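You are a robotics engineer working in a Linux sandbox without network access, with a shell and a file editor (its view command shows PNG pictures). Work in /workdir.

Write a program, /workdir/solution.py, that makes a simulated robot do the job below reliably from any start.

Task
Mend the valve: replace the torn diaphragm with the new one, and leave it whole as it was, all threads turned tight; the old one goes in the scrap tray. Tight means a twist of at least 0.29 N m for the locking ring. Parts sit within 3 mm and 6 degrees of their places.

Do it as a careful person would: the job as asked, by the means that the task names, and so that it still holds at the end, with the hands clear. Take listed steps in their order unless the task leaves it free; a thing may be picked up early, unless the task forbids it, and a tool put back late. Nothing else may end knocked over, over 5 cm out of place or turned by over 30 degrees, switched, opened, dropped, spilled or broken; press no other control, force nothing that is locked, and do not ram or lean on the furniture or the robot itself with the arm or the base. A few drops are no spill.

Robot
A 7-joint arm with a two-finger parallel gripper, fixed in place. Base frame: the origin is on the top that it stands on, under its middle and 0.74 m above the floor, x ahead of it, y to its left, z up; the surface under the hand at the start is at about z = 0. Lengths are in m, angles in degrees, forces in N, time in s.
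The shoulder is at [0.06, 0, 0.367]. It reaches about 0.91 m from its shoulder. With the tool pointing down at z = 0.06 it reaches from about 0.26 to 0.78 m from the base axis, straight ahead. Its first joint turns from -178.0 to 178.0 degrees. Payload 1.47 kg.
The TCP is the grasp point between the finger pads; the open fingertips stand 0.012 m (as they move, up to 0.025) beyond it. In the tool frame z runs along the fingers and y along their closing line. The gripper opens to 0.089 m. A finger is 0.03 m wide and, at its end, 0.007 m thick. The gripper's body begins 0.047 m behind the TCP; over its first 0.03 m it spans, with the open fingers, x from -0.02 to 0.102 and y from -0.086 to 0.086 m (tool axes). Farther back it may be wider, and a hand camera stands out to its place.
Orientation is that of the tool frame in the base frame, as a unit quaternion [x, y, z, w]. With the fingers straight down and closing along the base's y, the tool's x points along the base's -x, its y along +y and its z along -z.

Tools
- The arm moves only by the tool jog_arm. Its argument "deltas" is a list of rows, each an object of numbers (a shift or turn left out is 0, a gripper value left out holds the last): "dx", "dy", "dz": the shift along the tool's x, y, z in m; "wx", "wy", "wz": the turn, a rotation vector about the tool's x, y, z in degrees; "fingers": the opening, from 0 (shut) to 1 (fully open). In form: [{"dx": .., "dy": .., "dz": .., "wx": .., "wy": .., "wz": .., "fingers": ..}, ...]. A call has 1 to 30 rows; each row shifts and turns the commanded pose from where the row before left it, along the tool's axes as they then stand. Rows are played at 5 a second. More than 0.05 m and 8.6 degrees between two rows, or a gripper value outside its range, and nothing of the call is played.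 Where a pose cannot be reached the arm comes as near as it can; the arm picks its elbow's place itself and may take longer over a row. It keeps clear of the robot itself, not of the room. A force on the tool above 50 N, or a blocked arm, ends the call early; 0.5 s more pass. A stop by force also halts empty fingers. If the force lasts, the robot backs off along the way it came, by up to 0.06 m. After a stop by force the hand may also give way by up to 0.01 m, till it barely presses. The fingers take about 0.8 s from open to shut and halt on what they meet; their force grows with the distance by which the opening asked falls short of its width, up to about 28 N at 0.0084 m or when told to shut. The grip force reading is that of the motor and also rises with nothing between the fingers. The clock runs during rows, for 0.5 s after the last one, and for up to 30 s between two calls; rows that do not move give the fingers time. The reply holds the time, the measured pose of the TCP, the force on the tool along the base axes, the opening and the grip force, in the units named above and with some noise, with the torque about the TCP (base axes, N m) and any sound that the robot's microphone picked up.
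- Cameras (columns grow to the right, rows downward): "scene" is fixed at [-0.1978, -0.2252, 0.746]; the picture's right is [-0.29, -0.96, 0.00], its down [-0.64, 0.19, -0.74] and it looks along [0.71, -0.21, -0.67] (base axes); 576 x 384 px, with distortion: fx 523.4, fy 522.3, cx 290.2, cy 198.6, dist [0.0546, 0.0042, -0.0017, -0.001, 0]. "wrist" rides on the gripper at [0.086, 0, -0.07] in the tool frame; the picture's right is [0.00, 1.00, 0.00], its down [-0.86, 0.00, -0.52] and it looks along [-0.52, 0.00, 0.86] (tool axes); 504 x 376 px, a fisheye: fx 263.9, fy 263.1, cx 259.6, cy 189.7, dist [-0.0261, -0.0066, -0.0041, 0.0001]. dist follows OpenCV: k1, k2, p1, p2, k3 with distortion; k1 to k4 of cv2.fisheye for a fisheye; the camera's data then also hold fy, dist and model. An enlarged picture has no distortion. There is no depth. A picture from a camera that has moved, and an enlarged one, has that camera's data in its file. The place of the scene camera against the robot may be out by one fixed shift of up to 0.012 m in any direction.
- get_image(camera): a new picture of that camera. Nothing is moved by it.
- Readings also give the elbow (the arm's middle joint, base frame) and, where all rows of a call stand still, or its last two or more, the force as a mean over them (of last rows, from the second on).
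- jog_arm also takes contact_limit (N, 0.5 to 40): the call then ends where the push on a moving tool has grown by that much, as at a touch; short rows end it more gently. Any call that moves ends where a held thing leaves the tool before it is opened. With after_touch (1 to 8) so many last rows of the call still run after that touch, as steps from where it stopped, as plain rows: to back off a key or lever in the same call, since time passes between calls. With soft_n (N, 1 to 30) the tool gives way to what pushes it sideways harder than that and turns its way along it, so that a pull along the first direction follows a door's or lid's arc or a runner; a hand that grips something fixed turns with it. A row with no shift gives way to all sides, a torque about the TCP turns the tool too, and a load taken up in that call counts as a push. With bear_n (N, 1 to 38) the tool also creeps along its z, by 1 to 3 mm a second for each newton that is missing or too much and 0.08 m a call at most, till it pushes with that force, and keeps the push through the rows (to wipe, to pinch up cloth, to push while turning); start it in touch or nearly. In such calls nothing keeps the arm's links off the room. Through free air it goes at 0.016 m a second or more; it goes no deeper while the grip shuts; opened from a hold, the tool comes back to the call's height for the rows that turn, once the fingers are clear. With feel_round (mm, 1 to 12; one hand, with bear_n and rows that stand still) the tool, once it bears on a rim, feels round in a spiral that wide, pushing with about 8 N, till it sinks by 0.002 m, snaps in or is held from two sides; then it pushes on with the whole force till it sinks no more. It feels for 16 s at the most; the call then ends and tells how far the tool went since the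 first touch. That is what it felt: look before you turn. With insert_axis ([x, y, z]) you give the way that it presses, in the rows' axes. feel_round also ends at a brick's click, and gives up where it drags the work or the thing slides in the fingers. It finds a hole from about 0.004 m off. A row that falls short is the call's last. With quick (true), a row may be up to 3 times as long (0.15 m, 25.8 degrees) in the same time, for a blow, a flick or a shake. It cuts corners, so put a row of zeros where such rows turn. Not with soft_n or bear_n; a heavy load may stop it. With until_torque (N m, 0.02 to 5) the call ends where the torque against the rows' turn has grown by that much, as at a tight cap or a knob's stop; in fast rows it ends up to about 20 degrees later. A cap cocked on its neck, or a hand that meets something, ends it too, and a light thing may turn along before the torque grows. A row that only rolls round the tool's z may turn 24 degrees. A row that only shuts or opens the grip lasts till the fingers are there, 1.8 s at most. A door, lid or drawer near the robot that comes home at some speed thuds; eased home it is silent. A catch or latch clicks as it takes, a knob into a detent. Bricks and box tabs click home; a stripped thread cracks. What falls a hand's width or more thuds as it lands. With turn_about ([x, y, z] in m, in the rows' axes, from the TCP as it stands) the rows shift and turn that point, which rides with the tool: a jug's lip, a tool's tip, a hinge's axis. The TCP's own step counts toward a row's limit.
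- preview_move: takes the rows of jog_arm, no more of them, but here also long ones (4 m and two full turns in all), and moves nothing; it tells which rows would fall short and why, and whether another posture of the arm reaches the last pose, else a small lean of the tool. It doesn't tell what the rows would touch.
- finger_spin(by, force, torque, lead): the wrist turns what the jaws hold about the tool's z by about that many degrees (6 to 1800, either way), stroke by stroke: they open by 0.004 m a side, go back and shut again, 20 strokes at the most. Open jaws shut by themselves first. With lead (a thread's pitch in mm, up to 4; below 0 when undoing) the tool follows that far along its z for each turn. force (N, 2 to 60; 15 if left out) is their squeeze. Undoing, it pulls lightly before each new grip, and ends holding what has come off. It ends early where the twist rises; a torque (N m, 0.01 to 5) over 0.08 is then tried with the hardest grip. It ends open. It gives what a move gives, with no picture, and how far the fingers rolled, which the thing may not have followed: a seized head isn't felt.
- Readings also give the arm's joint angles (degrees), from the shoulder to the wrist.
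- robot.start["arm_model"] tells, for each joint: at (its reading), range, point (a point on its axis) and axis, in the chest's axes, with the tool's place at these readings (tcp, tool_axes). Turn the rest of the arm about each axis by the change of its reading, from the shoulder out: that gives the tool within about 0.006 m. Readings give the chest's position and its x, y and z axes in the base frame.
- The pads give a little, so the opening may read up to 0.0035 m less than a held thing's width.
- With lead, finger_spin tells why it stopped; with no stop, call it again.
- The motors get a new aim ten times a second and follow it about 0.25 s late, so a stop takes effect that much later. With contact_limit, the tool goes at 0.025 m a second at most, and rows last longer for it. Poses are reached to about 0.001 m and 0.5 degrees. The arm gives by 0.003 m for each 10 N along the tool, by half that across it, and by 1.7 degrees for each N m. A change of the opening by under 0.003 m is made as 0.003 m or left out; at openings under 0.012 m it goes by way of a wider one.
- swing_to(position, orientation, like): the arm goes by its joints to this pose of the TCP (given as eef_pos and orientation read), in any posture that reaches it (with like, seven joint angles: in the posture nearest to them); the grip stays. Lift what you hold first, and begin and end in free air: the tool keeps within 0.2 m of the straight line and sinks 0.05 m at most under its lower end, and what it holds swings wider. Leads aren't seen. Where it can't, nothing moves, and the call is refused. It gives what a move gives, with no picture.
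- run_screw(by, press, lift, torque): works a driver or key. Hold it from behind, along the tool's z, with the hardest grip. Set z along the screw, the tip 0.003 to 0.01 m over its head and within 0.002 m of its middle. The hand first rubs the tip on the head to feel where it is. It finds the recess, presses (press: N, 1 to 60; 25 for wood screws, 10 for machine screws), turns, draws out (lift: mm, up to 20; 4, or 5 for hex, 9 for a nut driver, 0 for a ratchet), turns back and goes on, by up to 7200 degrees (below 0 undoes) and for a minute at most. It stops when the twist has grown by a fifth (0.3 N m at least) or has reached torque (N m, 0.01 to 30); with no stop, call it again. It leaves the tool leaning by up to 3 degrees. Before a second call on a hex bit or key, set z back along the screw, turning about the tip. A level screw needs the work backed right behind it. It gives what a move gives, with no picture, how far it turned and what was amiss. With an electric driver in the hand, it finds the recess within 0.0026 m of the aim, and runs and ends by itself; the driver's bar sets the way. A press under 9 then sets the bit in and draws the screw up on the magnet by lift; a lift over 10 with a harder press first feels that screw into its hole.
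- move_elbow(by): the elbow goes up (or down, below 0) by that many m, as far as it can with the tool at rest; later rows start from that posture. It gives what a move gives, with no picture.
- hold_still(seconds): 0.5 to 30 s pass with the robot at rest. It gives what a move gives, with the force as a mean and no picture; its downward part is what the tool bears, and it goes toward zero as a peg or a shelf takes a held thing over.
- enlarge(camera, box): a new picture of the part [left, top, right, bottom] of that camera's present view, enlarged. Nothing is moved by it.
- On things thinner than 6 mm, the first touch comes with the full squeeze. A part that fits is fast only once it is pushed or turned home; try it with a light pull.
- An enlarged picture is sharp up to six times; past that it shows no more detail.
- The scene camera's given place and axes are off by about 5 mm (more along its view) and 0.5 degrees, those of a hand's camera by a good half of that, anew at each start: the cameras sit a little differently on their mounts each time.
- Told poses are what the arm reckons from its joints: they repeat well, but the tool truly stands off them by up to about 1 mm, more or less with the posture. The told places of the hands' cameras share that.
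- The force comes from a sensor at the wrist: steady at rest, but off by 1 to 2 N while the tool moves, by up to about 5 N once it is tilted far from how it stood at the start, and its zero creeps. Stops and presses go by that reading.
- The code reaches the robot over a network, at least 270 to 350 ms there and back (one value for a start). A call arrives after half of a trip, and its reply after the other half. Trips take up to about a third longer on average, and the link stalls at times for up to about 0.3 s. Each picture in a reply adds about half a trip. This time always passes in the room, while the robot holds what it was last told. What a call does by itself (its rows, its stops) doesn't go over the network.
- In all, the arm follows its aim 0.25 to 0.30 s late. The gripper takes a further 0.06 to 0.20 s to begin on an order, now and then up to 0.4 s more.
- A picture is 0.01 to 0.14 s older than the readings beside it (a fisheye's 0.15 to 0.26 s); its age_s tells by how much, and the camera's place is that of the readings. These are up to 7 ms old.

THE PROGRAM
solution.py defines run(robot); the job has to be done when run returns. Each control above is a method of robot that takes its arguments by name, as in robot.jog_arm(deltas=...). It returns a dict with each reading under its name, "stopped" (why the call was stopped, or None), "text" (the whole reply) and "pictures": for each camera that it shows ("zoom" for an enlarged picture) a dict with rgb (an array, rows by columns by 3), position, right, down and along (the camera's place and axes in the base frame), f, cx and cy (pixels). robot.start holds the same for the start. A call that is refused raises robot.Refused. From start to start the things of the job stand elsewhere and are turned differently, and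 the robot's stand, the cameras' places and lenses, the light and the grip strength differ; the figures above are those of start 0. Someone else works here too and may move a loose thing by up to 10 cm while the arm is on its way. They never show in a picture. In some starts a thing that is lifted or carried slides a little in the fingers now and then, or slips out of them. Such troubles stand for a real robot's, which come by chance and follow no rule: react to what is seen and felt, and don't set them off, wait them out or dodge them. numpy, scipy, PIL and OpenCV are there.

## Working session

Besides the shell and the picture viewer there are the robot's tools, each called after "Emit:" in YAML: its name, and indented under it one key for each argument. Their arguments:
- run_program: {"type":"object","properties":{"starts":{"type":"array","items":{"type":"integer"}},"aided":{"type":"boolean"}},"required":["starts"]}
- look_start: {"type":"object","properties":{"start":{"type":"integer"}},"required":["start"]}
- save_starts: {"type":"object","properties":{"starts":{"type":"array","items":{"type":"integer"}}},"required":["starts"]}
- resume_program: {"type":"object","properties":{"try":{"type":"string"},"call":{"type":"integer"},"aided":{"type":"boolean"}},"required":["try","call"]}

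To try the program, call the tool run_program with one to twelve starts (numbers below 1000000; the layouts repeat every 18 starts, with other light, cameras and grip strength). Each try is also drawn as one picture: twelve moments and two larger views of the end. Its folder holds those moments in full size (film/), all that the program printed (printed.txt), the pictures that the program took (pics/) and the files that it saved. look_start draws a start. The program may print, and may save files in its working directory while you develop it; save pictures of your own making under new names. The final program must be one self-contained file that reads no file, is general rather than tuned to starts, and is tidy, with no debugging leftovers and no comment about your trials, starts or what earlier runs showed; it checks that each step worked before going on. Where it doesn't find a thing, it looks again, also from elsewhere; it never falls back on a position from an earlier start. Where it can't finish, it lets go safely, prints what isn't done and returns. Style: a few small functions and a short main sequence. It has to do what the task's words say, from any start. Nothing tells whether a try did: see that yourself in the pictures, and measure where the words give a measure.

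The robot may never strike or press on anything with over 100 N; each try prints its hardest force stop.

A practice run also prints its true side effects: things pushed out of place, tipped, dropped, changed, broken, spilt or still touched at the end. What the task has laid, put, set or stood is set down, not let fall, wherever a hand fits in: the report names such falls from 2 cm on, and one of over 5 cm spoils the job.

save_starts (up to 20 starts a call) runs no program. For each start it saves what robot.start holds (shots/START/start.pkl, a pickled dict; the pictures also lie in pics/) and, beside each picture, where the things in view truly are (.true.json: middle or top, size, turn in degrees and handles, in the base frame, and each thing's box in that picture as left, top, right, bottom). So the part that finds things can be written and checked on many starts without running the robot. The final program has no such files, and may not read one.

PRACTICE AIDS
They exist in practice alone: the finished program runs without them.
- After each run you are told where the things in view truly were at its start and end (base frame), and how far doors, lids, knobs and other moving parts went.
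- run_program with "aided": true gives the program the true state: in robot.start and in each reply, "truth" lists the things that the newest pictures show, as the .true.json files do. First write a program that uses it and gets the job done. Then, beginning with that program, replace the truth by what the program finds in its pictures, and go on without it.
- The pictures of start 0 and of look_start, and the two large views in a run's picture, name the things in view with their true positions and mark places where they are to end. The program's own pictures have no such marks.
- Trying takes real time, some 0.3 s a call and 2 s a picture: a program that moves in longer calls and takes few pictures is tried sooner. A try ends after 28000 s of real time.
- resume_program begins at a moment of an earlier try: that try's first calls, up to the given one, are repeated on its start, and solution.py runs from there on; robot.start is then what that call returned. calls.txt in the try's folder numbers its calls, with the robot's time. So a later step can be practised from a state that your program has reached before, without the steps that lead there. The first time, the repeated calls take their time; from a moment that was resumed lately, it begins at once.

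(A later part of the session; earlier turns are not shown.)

```bash
cd /workdir; wc -l my/core.py; sed -n 1,420p my/core.py
```

```text
1063 my/core.py
"""Mend the valve: take it apart, scrap the torn diaphragm, and rebuild it round the new one.

All parts are round. They are located by drawing their known shapes onto the edges in the hand
camera's pictures. Lengths are in m and angles in degrees, unless a comment says otherwise.
"""
from dataclasses import dataclass

import cv2
import numpy as np
from scipy.optimize import least_squares
from scipy.spatial.transform import Rotation as Rot

MM = 0.001
UP = np.array([0.0, 0.0, 1.0])
FLAT = np.array([1.0, 1.0, 0.0])


class Trouble(Exception):
    """A step did not work."""


# ---------------------------------------------------------------- geometry

def unit(v):
    return v / np.maximum(np.linalg.norm(v, axis=-1, keepdims=True), 1e-12)


def apart(a, b):
    """The level distance between points."""
    return np.linalg.norm((a - b) * FLAT, axis=-1)


def heading(angle):
    return np.stack([np.cos(np.radians(angle)), np.sin(np.radians(angle)), 0.0 * angle], -1)


def bearing(v):
    return np.degrees(np.arctan2(v[1], v[0]))


def grid(half, step):
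    """A level square of points round the origin."""
    s = np.arange(-round(half / step), round(half / step) + 1) * step
    return np.dstack([*np.meshgrid(s, s), np.zeros((len(s), len(s)))])


class Pose:
    """The place of a part's foot, or of the TCP, and how it is turned."""

    def __init__(self, pos, rot=Rot.identity()):
        self.pos, self.rot = np.array(pos, float), rot
        self.axis = rot.apply(UP)
        self.tilt = np.degrees(np.arccos(np.clip(self.axis[2], -1, 1)))

    def world(self, points):
        return points @ self.rot.as_matrix().T + self.pos

    def local(self, points):
        return (points - self.pos) @ self.rot.as_matrix()

    def __mul__(self, other):
        return Pose(self.world(other.pos), self.rot * other.rot)

    def inv(self):
        return Pose(self.local(np.zeros(3)), self.rot.inv())


# ---------------------------------------------------------------- shapes

class Turned:
    """A body of revolution, given by closed sections of (radius, height) in mm."""
    vagueness = 0.003   # by what share it may look larger or smaller than it is
    shows_tilt = True   # whether its outline tells a small tilt
    proof = 0.55        # the share of its outline that a picture must bear out
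    hint = 0.55         # that share in a picture from high above

    def __init__(self, *sections):
        self.sections = [np.array(s) * MM for s in sections]
        r, z = self.corners = np.vstack(self.sections).T
        self.radius, self.height, self.waist = r.max(), z.max(), z[r == r.max()].mean()
        solid = np.zeros((700, 400), np.uint8)
        for section in self.sections:
            cv2.fillPoly(solid, [np.round(section * 1e4 + [0, 100]).astype(np.int32)], 1)
        self.solid = cv2.erode(solid, np.ones((5, 5))) > 0

    def holds(self, p):
        r = np.minimum(np.hypot(p[..., 0], p[..., 1]) * 1e4, 399)
        return self.solid[np.clip(p[..., 2] * 1e4 + 100, 0, 699).astype(int), r.astype(int)]

    def middle(self, pose):
        return pose.world(self.height / 2 * UP)

    def resting(self, spot, tilt, towards):
        """Its pose on the table with its axis tilted towards a bearing."""
        (r, z), rot = self.corners, Rot.from_rotvec(tilt * heading(towards + 90), degrees=True)
        lowest = np.min(z * np.cos(np.radians(tilt)) - r * np.sin(np.radians(tilt)))
        return Pose(spot - lowest * UP, rot)

    def edges(self, eye, gap):
        """Points and directions along the rims, and along the flanks' outlines as seen from eye."""
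        points, along = [], []
        for section in self.sections:
            for (r, z), (r1, z1) in zip(section, np.roll(section, -1, 0)):
                out = heading(np.linspace(0, 360, int(2 * np.pi * r / gap), endpoint=False))
                points.append(r * out + z * UP)
                along.append(np.cross(UP, out))
                if min(r, r1) > 0 and abs(z1 - z) > gap:
                    cos = (r + (r1 - r) * (eye[2] - z) / (z1 - z)) / apart(eye, 0)
                    share = np.arange(gap / 2, abs(z1 - z), gap)[:, None] / abs(z1 - z)
                    for side in (-1, 1) if abs(cos) < 1 else ():
                        out = heading(bearing(eye) + side * np.degrees(np.arccos(cos)))
                        flank = (r1 - r) * out + (z1 - z) * UP
                        points.append(r * out + z * UP + share * flank)
                        along.append(0 * share + unit(flank))
        return np.vstack(points), np.vstack(along)


class Coil(Turned):
    """A coil spring, sizes in mm: a tube that shows its two flat end turns, and from the side all four."""
    vagueness, shows_tilt, proof, hint = 0.03, False, 0.45, 0.3

    def __init__(self, radius, wire, height):
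        inner, outer = radius - 0.6 * wire, radius + 0.6 * wire
        super().__init__([(inner, wire), (outer, wire), (outer, height - wire), (inner, height - wire)])
        self.mid, self.wire = radius * MM, wire * MM
        self.radius, self.height = self.mid + self.wire, height * MM

    def edges(self, eye, gap):
        turn = self.mid * heading(np.arange(0, 360, np.degrees(gap / self.mid)))
        count = 2 if abs(eye[2]) > apart(eye, 0) else 4
        line = np.vstack([turn + z * UP for z in np.linspace(self.wire, self.height - self.wire, count)])
        along = unit(np.cross(UP, line))
        side = self.wire * unit(np.cross(along, line - eye))
        return np.vstack([line + side, line - side]), np.vstack([along, along])


class Squeezed:
    """A soft shape, narrowed along its y by the fingers."""
    vagueness, shows_tilt = 0.03, True

    def __init__(self, shape, factor):
        self.shape, self.scale = shape, np.array([1, factor, 1])

    def holds(self, p):
        return self.shape.holds(p / self.scale)

    def edges(self, eye, gap):
        points, along = self.shape.edges(eye / self.scale, gap)
        return points * self.scale, unit(along * self.scale)


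class Jaws:
    """The two fingers at some opening, in the tool's frame."""

    def __init__(self, opening):
        self.opening = opening
        self.tip = np.interp(opening, [0, 0.018, 0.04, 0.062, 0.089], [0.025, 0.0257, 0.0247, 0.021, 0.0125])

    def holds(self, p):
        beside, behind = abs(p[..., 1]) - self.opening / 2, self.tip - p[..., 2]
        return (abs(p[..., 0]) < 0.015) & (behind > 0) & (beside > 0) & (beside < 0.008 + 0.008 * (behind > 0.016))


@dataclass(eq=False)
class Part:
    name: str
    shape: Turned
    width: float    # between the fingers that hold it
    opening: float  # of the fingers that go round it
    tips: float     # height of the fingertips over its foot
    seat: float     # height of its foot over the valve's seat, when fitted
    mouth: float    # that height where it begins to go on
    toppled: tuple  # the tilts at which it may lie after a fall


def raised(section, by):
    return [(r, z + by) for r, z in section]


DIAPHRAGM_SECTION = [(0, 0), (19.3, 0), (20.55, 1), (20.55, 4), (6, 4), (6, 20.5), (4.5, 22), (0, 22)]
PLATE_SECTION = [(6.3, 0), (19.45, 0), (19.45, 3), (9, 3), (9, 14), (6.3, 14)]
RING_SECTION = [(27, 0), (28.5, 0), (28.5, 23), (27.5, 24), (20.9, 24), (20.9, 15), (27, 15)]
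BONNET_SECTION = [(0, 0), (25.35, 0), (25.35, 5), (20, 5), (19, 17), (16, 20), (12.95, 20), (12.95, 25.5),
                  (12.95, 33.9), (12.95, 39.4), (11.45, 41), (5, 41), (1.9, 41), (0, 41)]
BODY = Turned([(0, -4), (25.3, -4), (25.3, 6), (22.4, 6), (21.4, 5), (21.4, 0), (9, 0), (6.9, 0), (0, 0)])
WHOLE_VALVE = Turned(raised(BONNET_SECTION, 6), raised(RING_SECTION, -4))

TORN = Part('torn diaphragm', Turned(DIAPHRAGM_SECTION), 0.010, 0.028, 0.009, 0.0, 0.006, (131,))
NEW = Part('new diaphragm', Turned(DIAPHRAGM_SECTION), 0.010, 0.028, 0.009, 0.0, 0.006, (131,))
PLATE = Part('support plate', Turned(PLATE_SECTION), 0.018, 0.032, 0.005, 0.004, 0.022, (133, 180))
SPRING = Part('valve spring', Coil(11.25, 0.8, 14), 0.0248, 0.038, 0.002, 0.007, 0.020, (90,))
BONNET = Part('valve bonnet', Turned(BONNET_SECTION), 0.026, 0.044, 0.021, 0.006, 0.022, (110,))
RING = Part('locking ring', Turned(RING_SECTION), 0.0595, 0.076, 0.002, -0.004, 0.012, (90, 180))

STACK = [NEW, TORN, PLATE, SPRING, BONNET, RING]

# What each part has to be centred on as it goes in; None is the valve's body.
GUIDES = {NEW: [None], PLATE: [NEW], SPRING: [NEW, PLATE], BONNET: [None], RING: [None, BONNET]}

STEM = 0.012
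SEAT_HEIGHT = 0.066     # of the valve's seat over the table
PIPE_HEIGHT = 0.042     # of the pipe's axis
THREAD, PITCH = 0.006, 0.0025
TIGHT = 0.4             # N m, with a margin over the 0.29 asked
TRAY_SIZE, TRAY_RIM, TRAY_FLOOR = np.array([0.10, 0.13]), 0.024, 0.004
TOPPLED = 20            # the tilt from which a part has to be stood up before it can be taken
SHOULDER = np.array([0.06, 0.0, 0.367])
LOOKOUT = 0.34          # a height of the TCP that clears all that stands on the table


def covers(upper, lower):
    """Whether the one part can come to sit on or round the other."""
    return STACK.index(upper) > STACK.index(lower) and upper is not TORN


# ---------------------------------------------------------------- seeing

class View:
    """A picture with its camera; mount is the camera's shift and turn (rad) off its told place."""

    def __init__(self, picture, mount=np.zeros(6)):
        self.picture = picture
        axes = np.array([picture['right'], picture['down'], picture['along']]).T
        self.eye = picture['position'] + axes @ mount[:3]
        self.axes = axes @ Rot.from_rotvec(mount[3:]).as_matrix()
        self.rgb = cv2.GaussianBlur(picture['rgb'].astype(np.float32), (0, 0), 0.8)

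    def project(self, points):
        lens, q = self.picture, (points - self.eye) @ self.axes
        xy = q[..., :2] / np.maximum(q[..., 2:], MM)
        if lens.get('model') == 'fisheye':
            angle = np.arctan(np.linalg.norm(xy, axis=-1, keepdims=True))
            xy = unit(xy) * angle * np.polyval([*lens['dist'][::-1], 1], angle ** 2)
        return (xy * [lens['f'], lens.get('fy', lens['f'])] + [lens['cx'], lens['cy']]).astype(np.float32)

    def sample(self, points, image=None):
        """The colours at a table of points; black outside the picture."""
        return cv2.remap(self.rgb if image is None else image, self.project(points), None, cv2.INTER_LINEAR)

    def shows(self, points):
        uv = self.project(points)
        return ((uv > 2) & (uv < np.array(self.rgb.shape[1::-1]) - 3)).all(-1)

    def pixel(self, point):
        """The size of a pixel at that point."""
        side = unit(np.cross(self.axes[:, 1], point - self.eye))
        return MM / np.linalg.norm(self.project(point + MM * side) - self.project(point))

    def edge_map(self, blur):
        """The edges' directions as doubled angles, about 1 long on any clear edge."""
        gx, gy = (cv2.Sobel(self.rgb, cv2.CV_32F, *order, scale=1 / 8) for order in ((1, 0), (0, 1)))
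        noise = (0.03 * (self.rgb.mean(2) + 40)) ** 2
        doubled = np.dstack([(gx * gx - gy * gy).sum(2), (2 * gx * gy).sum(2)])
        return cv2.GaussianBlur(doubled / ((gx * gx + gy * gy).sum(2) + noise)[..., None], (0, 0), blur)


def outline(view, shape, pose, others, gap):
    """The shape's edges that neither it nor the other (shape, pose) pairs hide from the camera."""
    points, along = shape.edges(pose.local(view.eye), gap)
    points, along = pose.world(points), pose.rot.apply(along)
    rays = points[:, None] + unit(view.eye - points)[:, None] * np.arange(0.4, 60, 0.7)[:, None] * MM
    seen = np.ones(len(points), bool)
    for solid, place in [(shape, pose), *others]:
        seen &= ~solid.holds(place.local(rays)).any(1)
    return points[seen], along[seen]


def match(view, edge_map, shape, pose, shifts, others=()):
    """How well the shape's outline runs along the picture's edges at each shift from the pose."""
    points, along = outline(view, shape, pose, others, 3 * MM)
    if len(points) < 10:
        return np.zeros(len(shifts))
    u, v = unit(view.project(points + MM * along) - view.project(points)).T
    return (view.sample(points + shifts[:, None], edge_map) * np.c_[v * v - u * u, -2 * u * v]).sum(2).mean(1)


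def nearest_edges(view, points, along, reach):
    """For each outline point: the way across it, how far that way the picture has an edge, and how clear."""
    across = unit(np.cross(along, points - view.eye))
    step = 0.7 * view.pixel(points.mean(0))
    s = np.arange(-int(reach / step) - 2, int(reach / step) + 3) * step
    line = points[:, None] + across[:, None] * s[:, None]
    colour = np.mean([view.sample(line + along[:, None] * step * k) for k in (-2, 0, 2)], 0)
    slope = np.linalg.norm(colour[:, 2:] - colour[:, :-2], axis=2)
    before, peak, after, s = slope[:, :-2], slope[:, 1:-1], slope[:, 2:], s[2:-2]
    contrast = peak / (colour[:, 2:-2].mean(2) + 40)
    contrast *= (peak >= before) & (peak > after) & (contrast > 0.03) & view.shows(points)[:, None]
    best = np.arange(len(points)), (np.minimum(contrast, 0.3) ** 0.7 * np.exp(-(s / reach) ** 2)).argmax(1)
    nudge = (after - before)[best] / np.maximum(2 * (2 * peak - before - after)[best], 1e-6)
    return across, s[best[1]] + step * np.clip(nudge, -1, 1), np.minimum(contrast[best] / 0.1, 1)


def locate(view, shape, guess, side, rise, tilt, others=()):
    """Draw the shape's outline onto the picture's edges, from a guess that may be out by about side,
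    rise and tilt. Returns the pose and the share of its outline that the picture bears out."""
    tilt = np.radians(tilt if shape.shows_tilt or guess.tilt > TOPPLED else 0.1)
    doubt = np.array([side, side, rise, tilt, tilt, shape.vagueness])
    scale = max(MM, 3 * view.pixel(guess.pos))
    levels = np.arange(-int(rise / scale), int(rise / scale) + 1)[:, None] * 2 * scale * UP
    shifts = (grid(2 * side, scale / 2).reshape(-1, 1, 3) + levels).reshape(-1, 3)
    scores = match(view, view.edge_map(0.3 * scale / view.pixel(guess.pos)), shape, guess, shifts, others)
    moved = np.r_[shifts[np.argmax(scores - 0.004 * ((shifts / doubt[:3]) ** 2).sum(1))], 0, 0, 0]
    for reach in scale * np.array([1.3, 1.0, 0.7, 0.5, 0.4]):
        pose = Pose(guess.pos + moved[:3], guess.rot * Rot.from_rotvec([*moved[3:5], 0]))
        points, along = outline(view, shape, pose, others, 1.2 * MM)
        if len(points) < 20:
            return pose, 0.0
        across, offset, clear = nearest_edges(view, points, along, reach)
        swell = (across * (points - points.mean(0))).sum(1)
        slopes = np.c_[across, guess.rot.inv().apply(np.cross(points - pose.pos, across))[:, :2], swell]
        wanted = offset + slopes[:, :5] @ moved[:5]
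        for _ in range(5):
            weight = clear / (1 + (2 * (wanted - slopes @ moved) / reach) ** 2) ** 2
            pull = slopes.T * weight * 300 / len(points) / reach ** 2
            moved = np.linalg.solve(pull @ slopes + np.diag(doubt ** -2), pull @ wanted)
    pose = Pose(guess.pos + moved[:3], guess.rot * Rot.from_rotvec([*moved[3:5], 0]))
    return pose, np.mean(clear * (abs(wanted - slopes @ moved) < reach / 2))


def candidates(view, shape, rests, half):
    """Poses of the shape in a square round each of the poses in which it may rest, the likeliest first."""
    tile, found = 0.06, []
    shifts = grid(tile / 2, 2 * MM).reshape(-1, 3)
    edge_map = view.edge_map(max(MM / view.pixel(rests[0].pos), 0.3))
    for rest in rests:
        for middle in filter(view.shows, rest.pos + grid(half, tile).reshape(-1, 3)):
            scores = match(view, edge_map, shape, Pose(middle, rest.rot), shifts)
            found.append((scores.max(), Pose(middle + shifts[scores.argmax()], rest.rot)))
    return [pose for _, pose in sorted(found, key=lambda entry: -entry[0])]


def lumps(view, middle, radius, known):
    """Spots round a middle where a thing of that radius lies on its own, apart from the known
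    cylinders (middle of the top, radius); the likeliest first."""
    step, level = 2 * MM, 0.008
    cells = grid(0.22, step) + middle + level * UP
    grey = np.log(view.rgb.mean(2) + 40)
    detail = np.clip(abs(grey - cv2.GaussianBlur(grey, (0, 0), 1.5)) / 0.02 - 0.5, 0, 1)
    detail = view.sample(cells, cv2.GaussianBlur(detail, (0, 0), 1)) * (apart(cells, view.eye) < 0.29)
    for top, wide in known:
        for z in (0, top[2]):
            detail *= apart(cells + (view.eye - cells) * (z - level) / (view.eye[2] - level), top) > wide + 3 * MM
    inner, outer = (cv2.GaussianBlur(detail, (0, 0), scale * radius / step) for scale in (0.6, 1.5))
    score = inner - 1.5 * outer
    peaks = (score == cv2.dilate(score, np.ones([int(2 * radius / step)] * 2))) & (score > 0.04)
    return cells[peaks][np.argsort(-score[peaks])] * FLAT


def stands_out(view, shape, pose):
    """How much better the outline runs along the picture's edges at the pose than beside it."""
    shifts = np.vstack([0 * UP, 2.2 * shape.radius * heading(np.arange(0.0, 360, 15))])
    here, *beside = match(view, view.edge_map(0.6 * MM / view.pixel(pose.pos)), shape, pose, shifts)
    return here - np.quantile(beside, 0.9)


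def right_colour(view, part, pose):
    """The two diaphragms have one shape, but only the new one has a blue stem."""
    red, _, blue = np.median(view.sample(pose.world(grid(2 * MM, MM) + 0.02 * UP)), (0, 1))
    return part not in (NEW, TORN) or (blue > 1.4 * red) == (part is NEW)


def find_tray(view, near):
    """The red tray's middle, with x along its short side; None if the picture doesn't show it."""
    step = 2 * MM
    cells = grid(0.45, step) + near * FLAT + TRAY_RIM / 2 * UP
    red, green, blue = np.moveaxis(view.sample(cells), 2, 0)
    mask = ((red > 2 * green + 5) & (red > 1.6 * blue)).astype(np.uint8)
    mask = cv2.morphologyEx(mask, cv2.MORPH_OPEN, np.ones((3, 3)))
    for contour in cv2.findContours(mask, cv2.RETR_EXTERNAL, cv2.CHAIN_APPROX_SIMPLE)[0]:
        (x, y), size, angle = cv2.minAreaRect(contour)
        if (abs(np.sort(size) * step - TRAY_SIZE) < 0.018).all():
            middle = (cells[0, 0] + [x * step, y * step, 0]) * FLAT + TRAY_FLOOR * UP
            return Pose(middle, Rot.from_euler('z', angle + 90 * (size[0] > size[1]), degrees=True))


def pipe_bearing(view, valve):
    """The direction through the valve in which the picture has a white line on a darker ground."""
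    angles = np.arange(0.0, 180.0)
    lengths = np.r_[np.arange(-0.1, -0.055, 0.004), np.arange(0.055, 0.1, 0.004)]
    lines = valve * FLAT + PIPE_HEIGHT * UP + heading(angles)[:, None] * lengths[:, None]
    white = [view.sample(lines + heading(angles + 90)[:, None] * side).min(2).mean(1) for side in (-0.02, 0, 0.02)]
    return angles[np.argmax(2 * white[1] - white[0] - white[2])]


def clutter(view, spot):
    """The share of the table round a spot that doesn't look bare."""
    colour = view.sample(spot + grid(0.04, 0.004)) + 10
    table = np.median(view.rgb, (0, 1)) + 10
    shade = np.log(colour / table)
    stained = np.ptp(shade, axis=2) > 0.25
    edged = np.hypot(*np.gradient(shade.mean(2))) > 0.08
    return np.mean(stained | edged | (shade.mean(2) < -0.8))


# ---------------------------------------------------------------- the arm

def pointing_down(yaw, point):
    """The tool's turn for working at a point: straight down, or leaning where that is too far or too near."""
    beyond = apart(point, 0) - np.clip(apart(point, 0), 0.275, 0.745)
    lean = np.clip(beyond / 0.26, -0.5, 0.5) * unit(np.cross(point, UP))
    return Rot.from_rotvec(lean) * Rot.from_euler('z', yaw, degrees=True) * Rot.from_quat([0, 1, 0, 0])


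def pitch(angle):
    """A turn of the hand about its closing line, which raises the camera."""
    return Rot.from_euler('y', angle, degrees=True)


def outwards(point):
    """The tool's turn straight down at a point with the camera away from the robot: the wrist's mid-turn."""
    return pointing_down(bearing(point) + 180, point)


def in_reach(hand):
    """Whether the arm's length and the wrist's turn allow a pose of the hand."""
    wrist = Pose(hand.world(-0.247 * UP), hand.rot)
    x, y, z = wrist.local(SHOULDER)
    roll = (bearing(hand.pos) - bearing(hand.rot.apply([1, 0, 0])) + 180) % 360 - 180
    return np.hypot(np.hypot(x, y) - 0.076, z) < 0.635 and apart(wrist.pos, 0) > 0.265 and abs(roll) < 165
```

```bash
cd /workdir; sed -n 420,760p my/core.py
```

```text
def lookout(point):
    """The place high over the table that is nearest to a point and easy to reach."""
    return unit(point * FLAT) * np.clip(apart(point, 0), 0.33, 0.68) + LOOKOUT * UP


class Arm:
    """The robot's controls, in the base frame."""

    def __init__(self, robot):
        self.robot, self.reply = robot, robot.start
        self.aim = self.start = self.tool
        self.mount = np.zeros(6)
        self.held = self.lost_at = None

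    @property
    def tool(self):
        return Pose(self.reply['eef_pos'], Rot.from_quat(self.reply['orientation']))

    @property
    def width(self):
        return self.reply['gripper_width']

    def jog(self, rows, **options):
        """Play rows. True if a guard among the options stopped them."""
        self.reply = self.robot.jog_arm(deltas=rows, **options)
        stopped = self.reply['stopped']
        if stopped or 'bear_n' in options:
            turned = 'bear_n' in options or any(row.get('wz') for row in rows)
            self.aim = Pose(self.tool.pos, self.tool.rot if turned else self.aim.rot)
        if 'out of reach' in self.reply['text']:
            self.aim = self.tool
            raise Trouble('the arm does not reach there')
        if self.held and abs(self.width - self.held.width) > 0.004:
            part, self.held, self.lost_at = self.held, None, self.tool.pos
            raise Trouble(f'the {part.name} slipped out of the fingers')
        if stopped and 'asked' not in stopped:
            raise Trouble(f'the arm was stopped: {stopped}')
        return bool(stopped)

    def move(self, pos=None, rot=None, step=0.03, turn=8, **guard):
        """Go straight to a pose. True if a guard stopped the move."""
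        goal = Pose(self.aim.pos if pos is None else pos, self.aim.rot if rot is None else rot)
        shift, twist = goal.pos - self.aim.pos, (self.aim.rot.inv() * goal.rot).as_rotvec(degrees=True)
        count = int(np.ceil(max(np.linalg.norm(shift) / step, np.linalg.norm(twist) / turn) - 1e-3))
        twist = np.where(abs(twist) < 1e-3, 0, twist)
        rows = []
        for i in range(count):
            now = self.aim.rot * Rot.from_rotvec(twist * i / count, degrees=True)
            values = np.r_[now.inv().apply(shift), twist] / count
            rows.append(dict(zip(('dx', 'dy', 'dz', 'wx', 'wy', 'wz'), values.tolist())))
        self.aim = goal
        return any(self.jog(rows[i:i + 30], **guard) for i in range(0, count, 30))

    def settle(self, pos, within=0.4 * MM):
        """Go to a point, and take out what the joints' play leaves over."""
        self.move(pos)
        for _ in range(6):
            error = pos - self.tool.pos
            if apart(error, 0) < within and abs(error[2]) < MM:
                break
            self.move(self.aim.pos + 0.6 * error, step=0.01)

    def lower_to(self, height, step=2 * MM, force=3):
        """Go straight down to a height. True if the tool touched something on the way."""
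        return self.move(self.aim.pos + (height - self.tool.pos[2]) * UP, step=step, contact_limit=force)

    def rise_to(self, height):
        if height > self.aim.pos[2] + MM:
            self.move(self.aim.pos * FLAT + height * UP, step=0.01 if self.held else 0.02)

    def fingers(self, opening):
        if opening:
            self.held = None
        self.jog([{'fingers': opening / 0.089}])

    def swing(self, pos, yaw):
        """Go to a place high over the table in a relaxed posture."""
        self.rise_to(LOOKOUT)
        roll = (bearing(pos) - yaw) % 360 - 180
        self.reply = self.robot.swing_to(position=pos.tolist(), orientation=pointing_down(yaw, pos).as_quat().tolist(),
                                         like=[float(bearing(pos)), 0, 0, 110, 0, 70, float(roll)])
        self.aim = self.tool

    def picture(self):
        return View(self.robot.get_image(camera='wrist')['pictures']['wrist'], self.mount)

    def zoom(self, point, half):
        """An enlarged picture of what lies within half of a point, taken with the hand camera at rest."""
        lens = self.robot.start['pictures']['wrist']
        size = np.array(lens['rgb'].shape[1::-1])
        for _ in range(3):
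            self.reply = self.robot.hold_still(seconds=0.5)
            since = self.tool * self.start.inv()
            axes = {name: since.rot.apply(lens[name]) for name in ('right', 'down', 'along')}
            camera = View({**lens, **axes, 'position': since.world(lens['position'])}, self.mount)
            middle, span = np.clip(camera.project(point), 0, size), max(half / camera.pixel(point), 42)
            box = np.clip([middle - span, middle + span], 0, size).astype(int).ravel().tolist()
            view = View(self.robot.enlarge(camera='wrist', box=box)['pictures']['zoom'], self.mount)
            if np.linalg.norm(view.eye - camera.eye) < 0.5 * MM:
                break
        return view


# ---------------------------------------------------------------- the bench

class Bench:
    """What is known of the things on the table, and how to get about among them."""

    def __init__(self, robot):
        self.arm = Arm(robot)
        self.valve = self.tray = self.overview = None
        self.yaw = 0.0          # the hand's usual turn, with its camera on the valve's open side
        self.places = {}        # the last known pose of each part that is neither held nor lost
        self.in_hand = None     # the held part's pose in the tool's frame
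        self.shunned = []       # spots on the table where something was in the way

    def in_valve(self, part):
        return part in self.places and apart(self.places[part].pos, self.valve) < 0.02

    def in_tray(self, pose):
        return (abs(self.tray.local(pose.pos)[:2]) < TRAY_SIZE / 2 - 0.015).all()

    def obstacles(self, but=None):
        """Upright cylinders round all that is known to stand about: (middle of the top, radius)."""
        foot = self.valve * FLAT
        things = [(self.valve + BODY.height * UP, BODY.radius)]
        things += [(foot + s * heading(self.yaw + 90) + top * UP, radius)
                   for s in np.arange(-0.11, 0.12, 0.02) for top, radius in ((0.02, 0.045), (0.062, 0.022))]
        things += [(self.tray.world(np.r_[TRAY_SIZE * [x, y] * 0.46, TRAY_RIM]), 0.008)
                   for x, y, _ in grid(1, 0.2).reshape(-1, 3) if max(abs(x), abs(y)) > 0.9]
        things += [(part.shape.middle(pose) + part.shape.height / 2 * UP, part.shape.radius)
                   for part, pose in self.places.items() if part is not but]
        return things + [(spot, 0.03) for spot in self.shunned]

    def travel(self, pos, rot):
        """Go to a pose, over all that is known to stand about. True if the hand met something on the way down."""
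        arm = self.arm
        arm.rise_to(pos[2])
        if apart(pos, arm.aim.pos) > 0.01 or (rot * arm.aim.rot.inv()).magnitude() > 0.1:
            hanging = self.in_hand.pos[2] if arm.held else Jaws(arm.width).tip
            arm.rise_to(max(top[2] for top, _ in self.obstacles()) + hanging + 0.015)
        height = arm.aim.pos[2]
        over, *down = [lookout(pos), pos * FLAT + 0.2 * UP, pos] if height > 0.3 else [pos * FLAT + height * UP, pos]
        arm.move(over, rot)
        return any(arm.move(point, step=0.01, contact_limit=5) for point in down)

    def room(self, part, hand, opening):
        """How far the open hand at a pose stays clear of all but the part; 6 mm count as plenty."""
        tops, radii = map(np.array, zip(*self.obstacles(but=part)))
        x, y, z = hand.local(tops).T
        tip = Jaws(opening).tip
        boxes = [(-0.015, 0.015, opening / 2 + 0.01, tip + 0.003), (-0.018, 0.018, opening / 2 + 0.03, tip - 0.025),
                 (-0.025, 0.102, 0.086, -0.047)]
        gaps = [np.maximum(np.hypot(x - np.clip(x, back, front), y - np.clip(y, -side, side)) - radii, z - end)
                for back, front, side, end in boxes]
        return min(np.min(gaps), 0.006)

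    def roomiest_turn(self, part, tcp):
        """The turn of the hand nearest to the usual one that leaves it room round a part."""
        turns = [0] if self.in_valve(part) else sorted(range(-45, 136, 15), key=abs)
        hands = [Pose(tcp, pointing_down(self.yaw + turn, tcp)) for turn in turns]
        return max(hands, key=lambda hand: (in_reach(hand), round(self.room(part, hand, part.opening), 3))).rot

    def clearance(self, points):
        """How far points are from all that is known to stand about."""
        tops, radii = map(np.array, zip(*self.obstacles()))
        return np.min(apart(points[..., None, :], tops) - radii, axis=-1)

    def free_spot(self, distance=0.0, tipping=False):
        """A bare spot on the valve's open side, at about that distance from it. It has a free lane to the
        valve, or, for a hand that is to tip outwards there, towards the robot."""
        spots = self.valve * FLAT + grid(0.45, 0.015).reshape(-1, 3)
        depth, reach = (self.valve - spots) @ heading(self.yaw), apart(spots, 0)
        spots = spots[(0.12 < depth) & (depth < 0.33) & ((0.48 if tipping else 0.34) < reach) & (reach < 0.71)]
        spots = spots[self.clearance(spots) > 0.065]
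        if not len(spots):
            raise Trouble('there is no room on the table')

        def cost(spot):
            end = spot - 0.14 * unit(spot) if tipping else self.valve + 0.09 * unit(spot - self.valve)
            tight = max(0.05 - self.clearance(np.linspace(spot, end, 9)).min(), 0)
            return abs(apart(spot, self.valve) - distance) + 2 * clutter(self.overview, spot) + (20 if tipping else 3) * tight
        return min(spots, key=cost)

    def in_the_way(self, part, pose):
        """What may hide a part at a pose from the camera."""
        things = [(BODY, Pose(self.valve))] + [(other.shape, place) for other, place in self.places.items() if other is not part]
        return [(Jaws(self.arm.width), self.arm.tool)] + [thing for thing in things if apart(thing[1].pos, pose.pos) < 0.08]

    def inspect(self, part, guess, side=3 * MM, rise=0.5 * MM, tilt=2):
        """Take a close picture of a part near a guess, and note where it is. None if it isn't there."""
        view = self.arm.zoom(part.shape.middle(guess), part.shape.radius + 0.016)
        pose, share = locate(view, part.shape, guess, side, rise, tilt, self.in_the_way(part, guess))
        if share > part.shape.proof and right_colour(view, part, pose):
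            self.places[part] = pose
            return pose

    def look_from_above(self, point):
        """Take the hand high up, as nearly over a point as it safely goes."""
        pos = lookout(point - max((point - self.valve) @ heading(self.yaw) - 0.1, 0) * heading(self.yaw))
        self.arm.rise_to(LOOKOUT)
        self.arm.move(pos, pointing_down(self.yaw, pos))

    def lookouts(self, around):
        """Look down on one patch of the table after another, round a point."""
        for shift in [0 * UP, *(0.24 * heading(self.yaw + np.array([180.0, 120, -120, 60, -60, 0])))]:
            self.look_from_above(around + shift)
            yield (around + shift) * FLAT

    def recognise(self, part, spot):
        """The pose, standing or toppled, in which a close picture of a spot on the table shows the part, or None."""
        view, shape = self.arm.zoom(spot, 0.06), part.shape
        toppled = [shape.resting(spot, tilt, towards) for tilt in part.toppled
                   for towards in np.arange(0.0, 360, 15 if tilt < 180 else 360)]
        fits = {}
        for guess in candidates(view, shape, [Pose(spot)], 0) + candidates(view, shape, toppled, 0)[:5]:
            pose, share = locate(view, shape, guess, 2 * MM, 2 * MM, 8 if guess.tilt else 1, self.in_the_way(part, guess))
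            contrast = stands_out(view, shape, pose)
            if share > shape.hint and contrast > 0.18 and right_colour(view, part, pose):
                fits[pose] = share + contrast
        return max((pose for pose in fits if self.clearance(shape.middle(pose)) > 0), key=fits.get, default=None)

    def search(self, part, around):
        """Find a part that isn't where it was expected: on the table, where it has to show from two
        places, or under another part, or in the valve."""
        arm, middle = self.arm, part.shape.middle
        arm.lost_at = around
        self.places.pop(part, None)
        hideouts = [pose.pos * FLAT for other, pose in self.places.items() if covers(other, part) and pose.pos[2] < 0.02]
        for patch in self.lookouts(around):
            view = arm.zoom(patch, 0.2)
            self.tray = find_tray(view, patch) or self.tray
            spots = lumps(view, patch, part.shape.radius, self.obstacles())[:3]
            for first in filter(None, (self.recognise(part, spot) for spot in spots)):
                self.look_from_above(first.pos - 0.08 * unit(FLAT * (arm.tool.pos - first.pos)))
                second = self.recognise(part, middle(first) * FLAT)
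                if second and apart(middle(first), middle(second)) < 7 * MM:
                    self.places[part] = second
                    return
            for spot in filter(view.shows, [*hideouts, self.valve + part.seat * UP]):
                if self.inspect(part, Pose(spot), side=6 * MM, rise=2 * MM):
                    return
        raise Trouble(f'the {part.name} cannot be found')


# ---------------------------------------------------------------- the survey

def find_valve(bench):
    """Find the valve and its open side, and bring the hand over it."""
    arm, pictures = bench.arm, bench.arm.robot.start['pictures']

    def views():
        yield from (View(pictures[camera]) for camera in ('wrist', 'scene'))
        for angle in (0.0, -50.0, 50.0):
            arm.swing(0.42 * heading(angle) + 0.4 * UP, angle + 45)
            yield arm.picture()

    for view in views():
        for guess in candidates(view, WHOLE_VALVE, [Pose([0.4, 0, SEAT_HEIGHT])], 0.54)[:1]:
            pose, share = locate(view, WHOLE_VALVE, guess, 2 * MM, 3 * MM, 0.1)
            if share < 0.42:
                continue
            yaw = pipe_bearing(view, pose.pos) - 90
            bench.yaw = yaw + 180 * (heading(yaw) @ (pose.pos - pictures['scene']['position']) < 0)
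            arm.swing(pose.pos * FLAT - 0.06 * heading(bench.yaw) + 0.4 * UP, bench.yaw)
            bench.overview = arm.picture()
            guess = candidates(bench.overview, WHOLE_VALVE, [pose], 0.06)[0]
            pose, share = locate(arm.zoom(guess.pos + 0.02 * UP, 0.06), WHOLE_VALVE, guess, 4 * MM, 3 * MM, 0.5)
            if share > 0.45:
                bench.valve = pose.pos
                return
    raise Trouble('the valve cannot be found')


def calibrate(bench):
    """Look at the valve from several sides; work out where it is and how the hand camera sits."""
    arm, middle, sightings = bench.arm, 0.03 * UP, []
    for turn, height in ((0, 0.17), (-45, 0.085), (80, 0.085), (0, 0.085)):
        pos = bench.valve + height * UP
        arm.move(pos, pointing_down(bench.yaw + turn, pos), step=0.02)
        view = arm.zoom(bench.valve + 0.02 * UP, 0.05)
        pose, share = locate(view, WHOLE_VALVE, Pose(bench.valve), 4 * MM, 3 * MM, 0.5)
        if share < 0.45:
            raise Trouble('the valve cannot be made out from close by')
        bench.valve = pose.pos
        sightings.append((view.picture, (pose.world(middle) - view.eye) @ view.axes))

    def misfit(x):
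        views = [(View(picture, x[:6]), seen) for picture, seen in sightings]
        errors = [view.eye + view.axes @ seen - middle - [*x[6:], SEAT_HEIGHT] for view, seen in views]
        return np.r_[np.ravel(errors) / (0.2 * MM), x[:3] / (3 * MM), x[3:6] / np.radians(0.3)]
    best = least_squares(misfit, np.r_[arm.mount, bench.valve[:2]], x_scale=MM).x
    arm.mount, bench.valve = best[:6], np.r_[best[6:], SEAT_HEIGHT]


def survey(bench):
    """Find the valve, the tray and the new diaphragm."""
    find_valve(bench)
    view = bench.overview
    others = bench.lookouts(bench.valve)
    while True:
        bench.tray = bench.tray or find_tray(view, bench.valve)
        if NEW not in bench.places:
            guesses = candidates(view, NEW.shape, [Pose(bench.valve * FLAT)], 0.42)[:4]
            any(bench.inspect(NEW, guess, rise=3 * MM, tilt=0.1) for guess in guesses)
        if bench.tray and NEW in bench.places:
            break
        if next(others, None) is None:
            raise Trouble('the scrap tray or the new diaphragm cannot be found')
        view = bench.arm.picture()
    calibrate(bench)
    bench.places.update({part: Pose(bench.valve + part.seat * UP) for part in (TORN, PLATE, SPRING, BONNET, RING)})
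    bench.places[NEW] = Pose(bench.places[NEW].pos * FLAT)


# ---------------------------------------------------------------- handling parts

def grip_point(part, foot):
    return foot + (part.tips + Jaws(part.width).tip) * UP


def toppled_grips(part, pose):
    """Ways to grip a toppled part, the best first: the hand's pose, and how far to tip the hand afterwards.
    One that is upside down is first brought onto its side."""
    waist, tip = pose.world(part.shape.waist * UP), Jaws(2 * part.shape.radius).tip
    if pose.tilt > 160:
        ways = [(turn, pose.tilt - part.toppled[0] - 3) for turn in range(0, 360, 45)]
    else:
        ways = [(180, pose.tilt - 40), (180, 0), (0, 0)] + [(90, 0), (-90, 0)] * (abs(pose.tilt - 90) < 10)
    for turn, needed in ways:
        rot = pointing_down(bearing(pose.axis) + turn, waist) * pitch(-np.clip(needed - 55, 0, 30))
        for aside in (0, 0.007, -0.007, 0.012, -0.012):
            tcp = waist - rot.apply([aside, 0, tip - 0.008])
            lowest = tcp + rot.apply([0.015, 0, tip])
            yield Pose(tcp + max(0.002 - lowest[2], 0) * UP, rot), min(needed, 55)


def stand_up(bench, part):
    """Carry a toppled part to a free spot, and there tip it back towards its foot."""
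```

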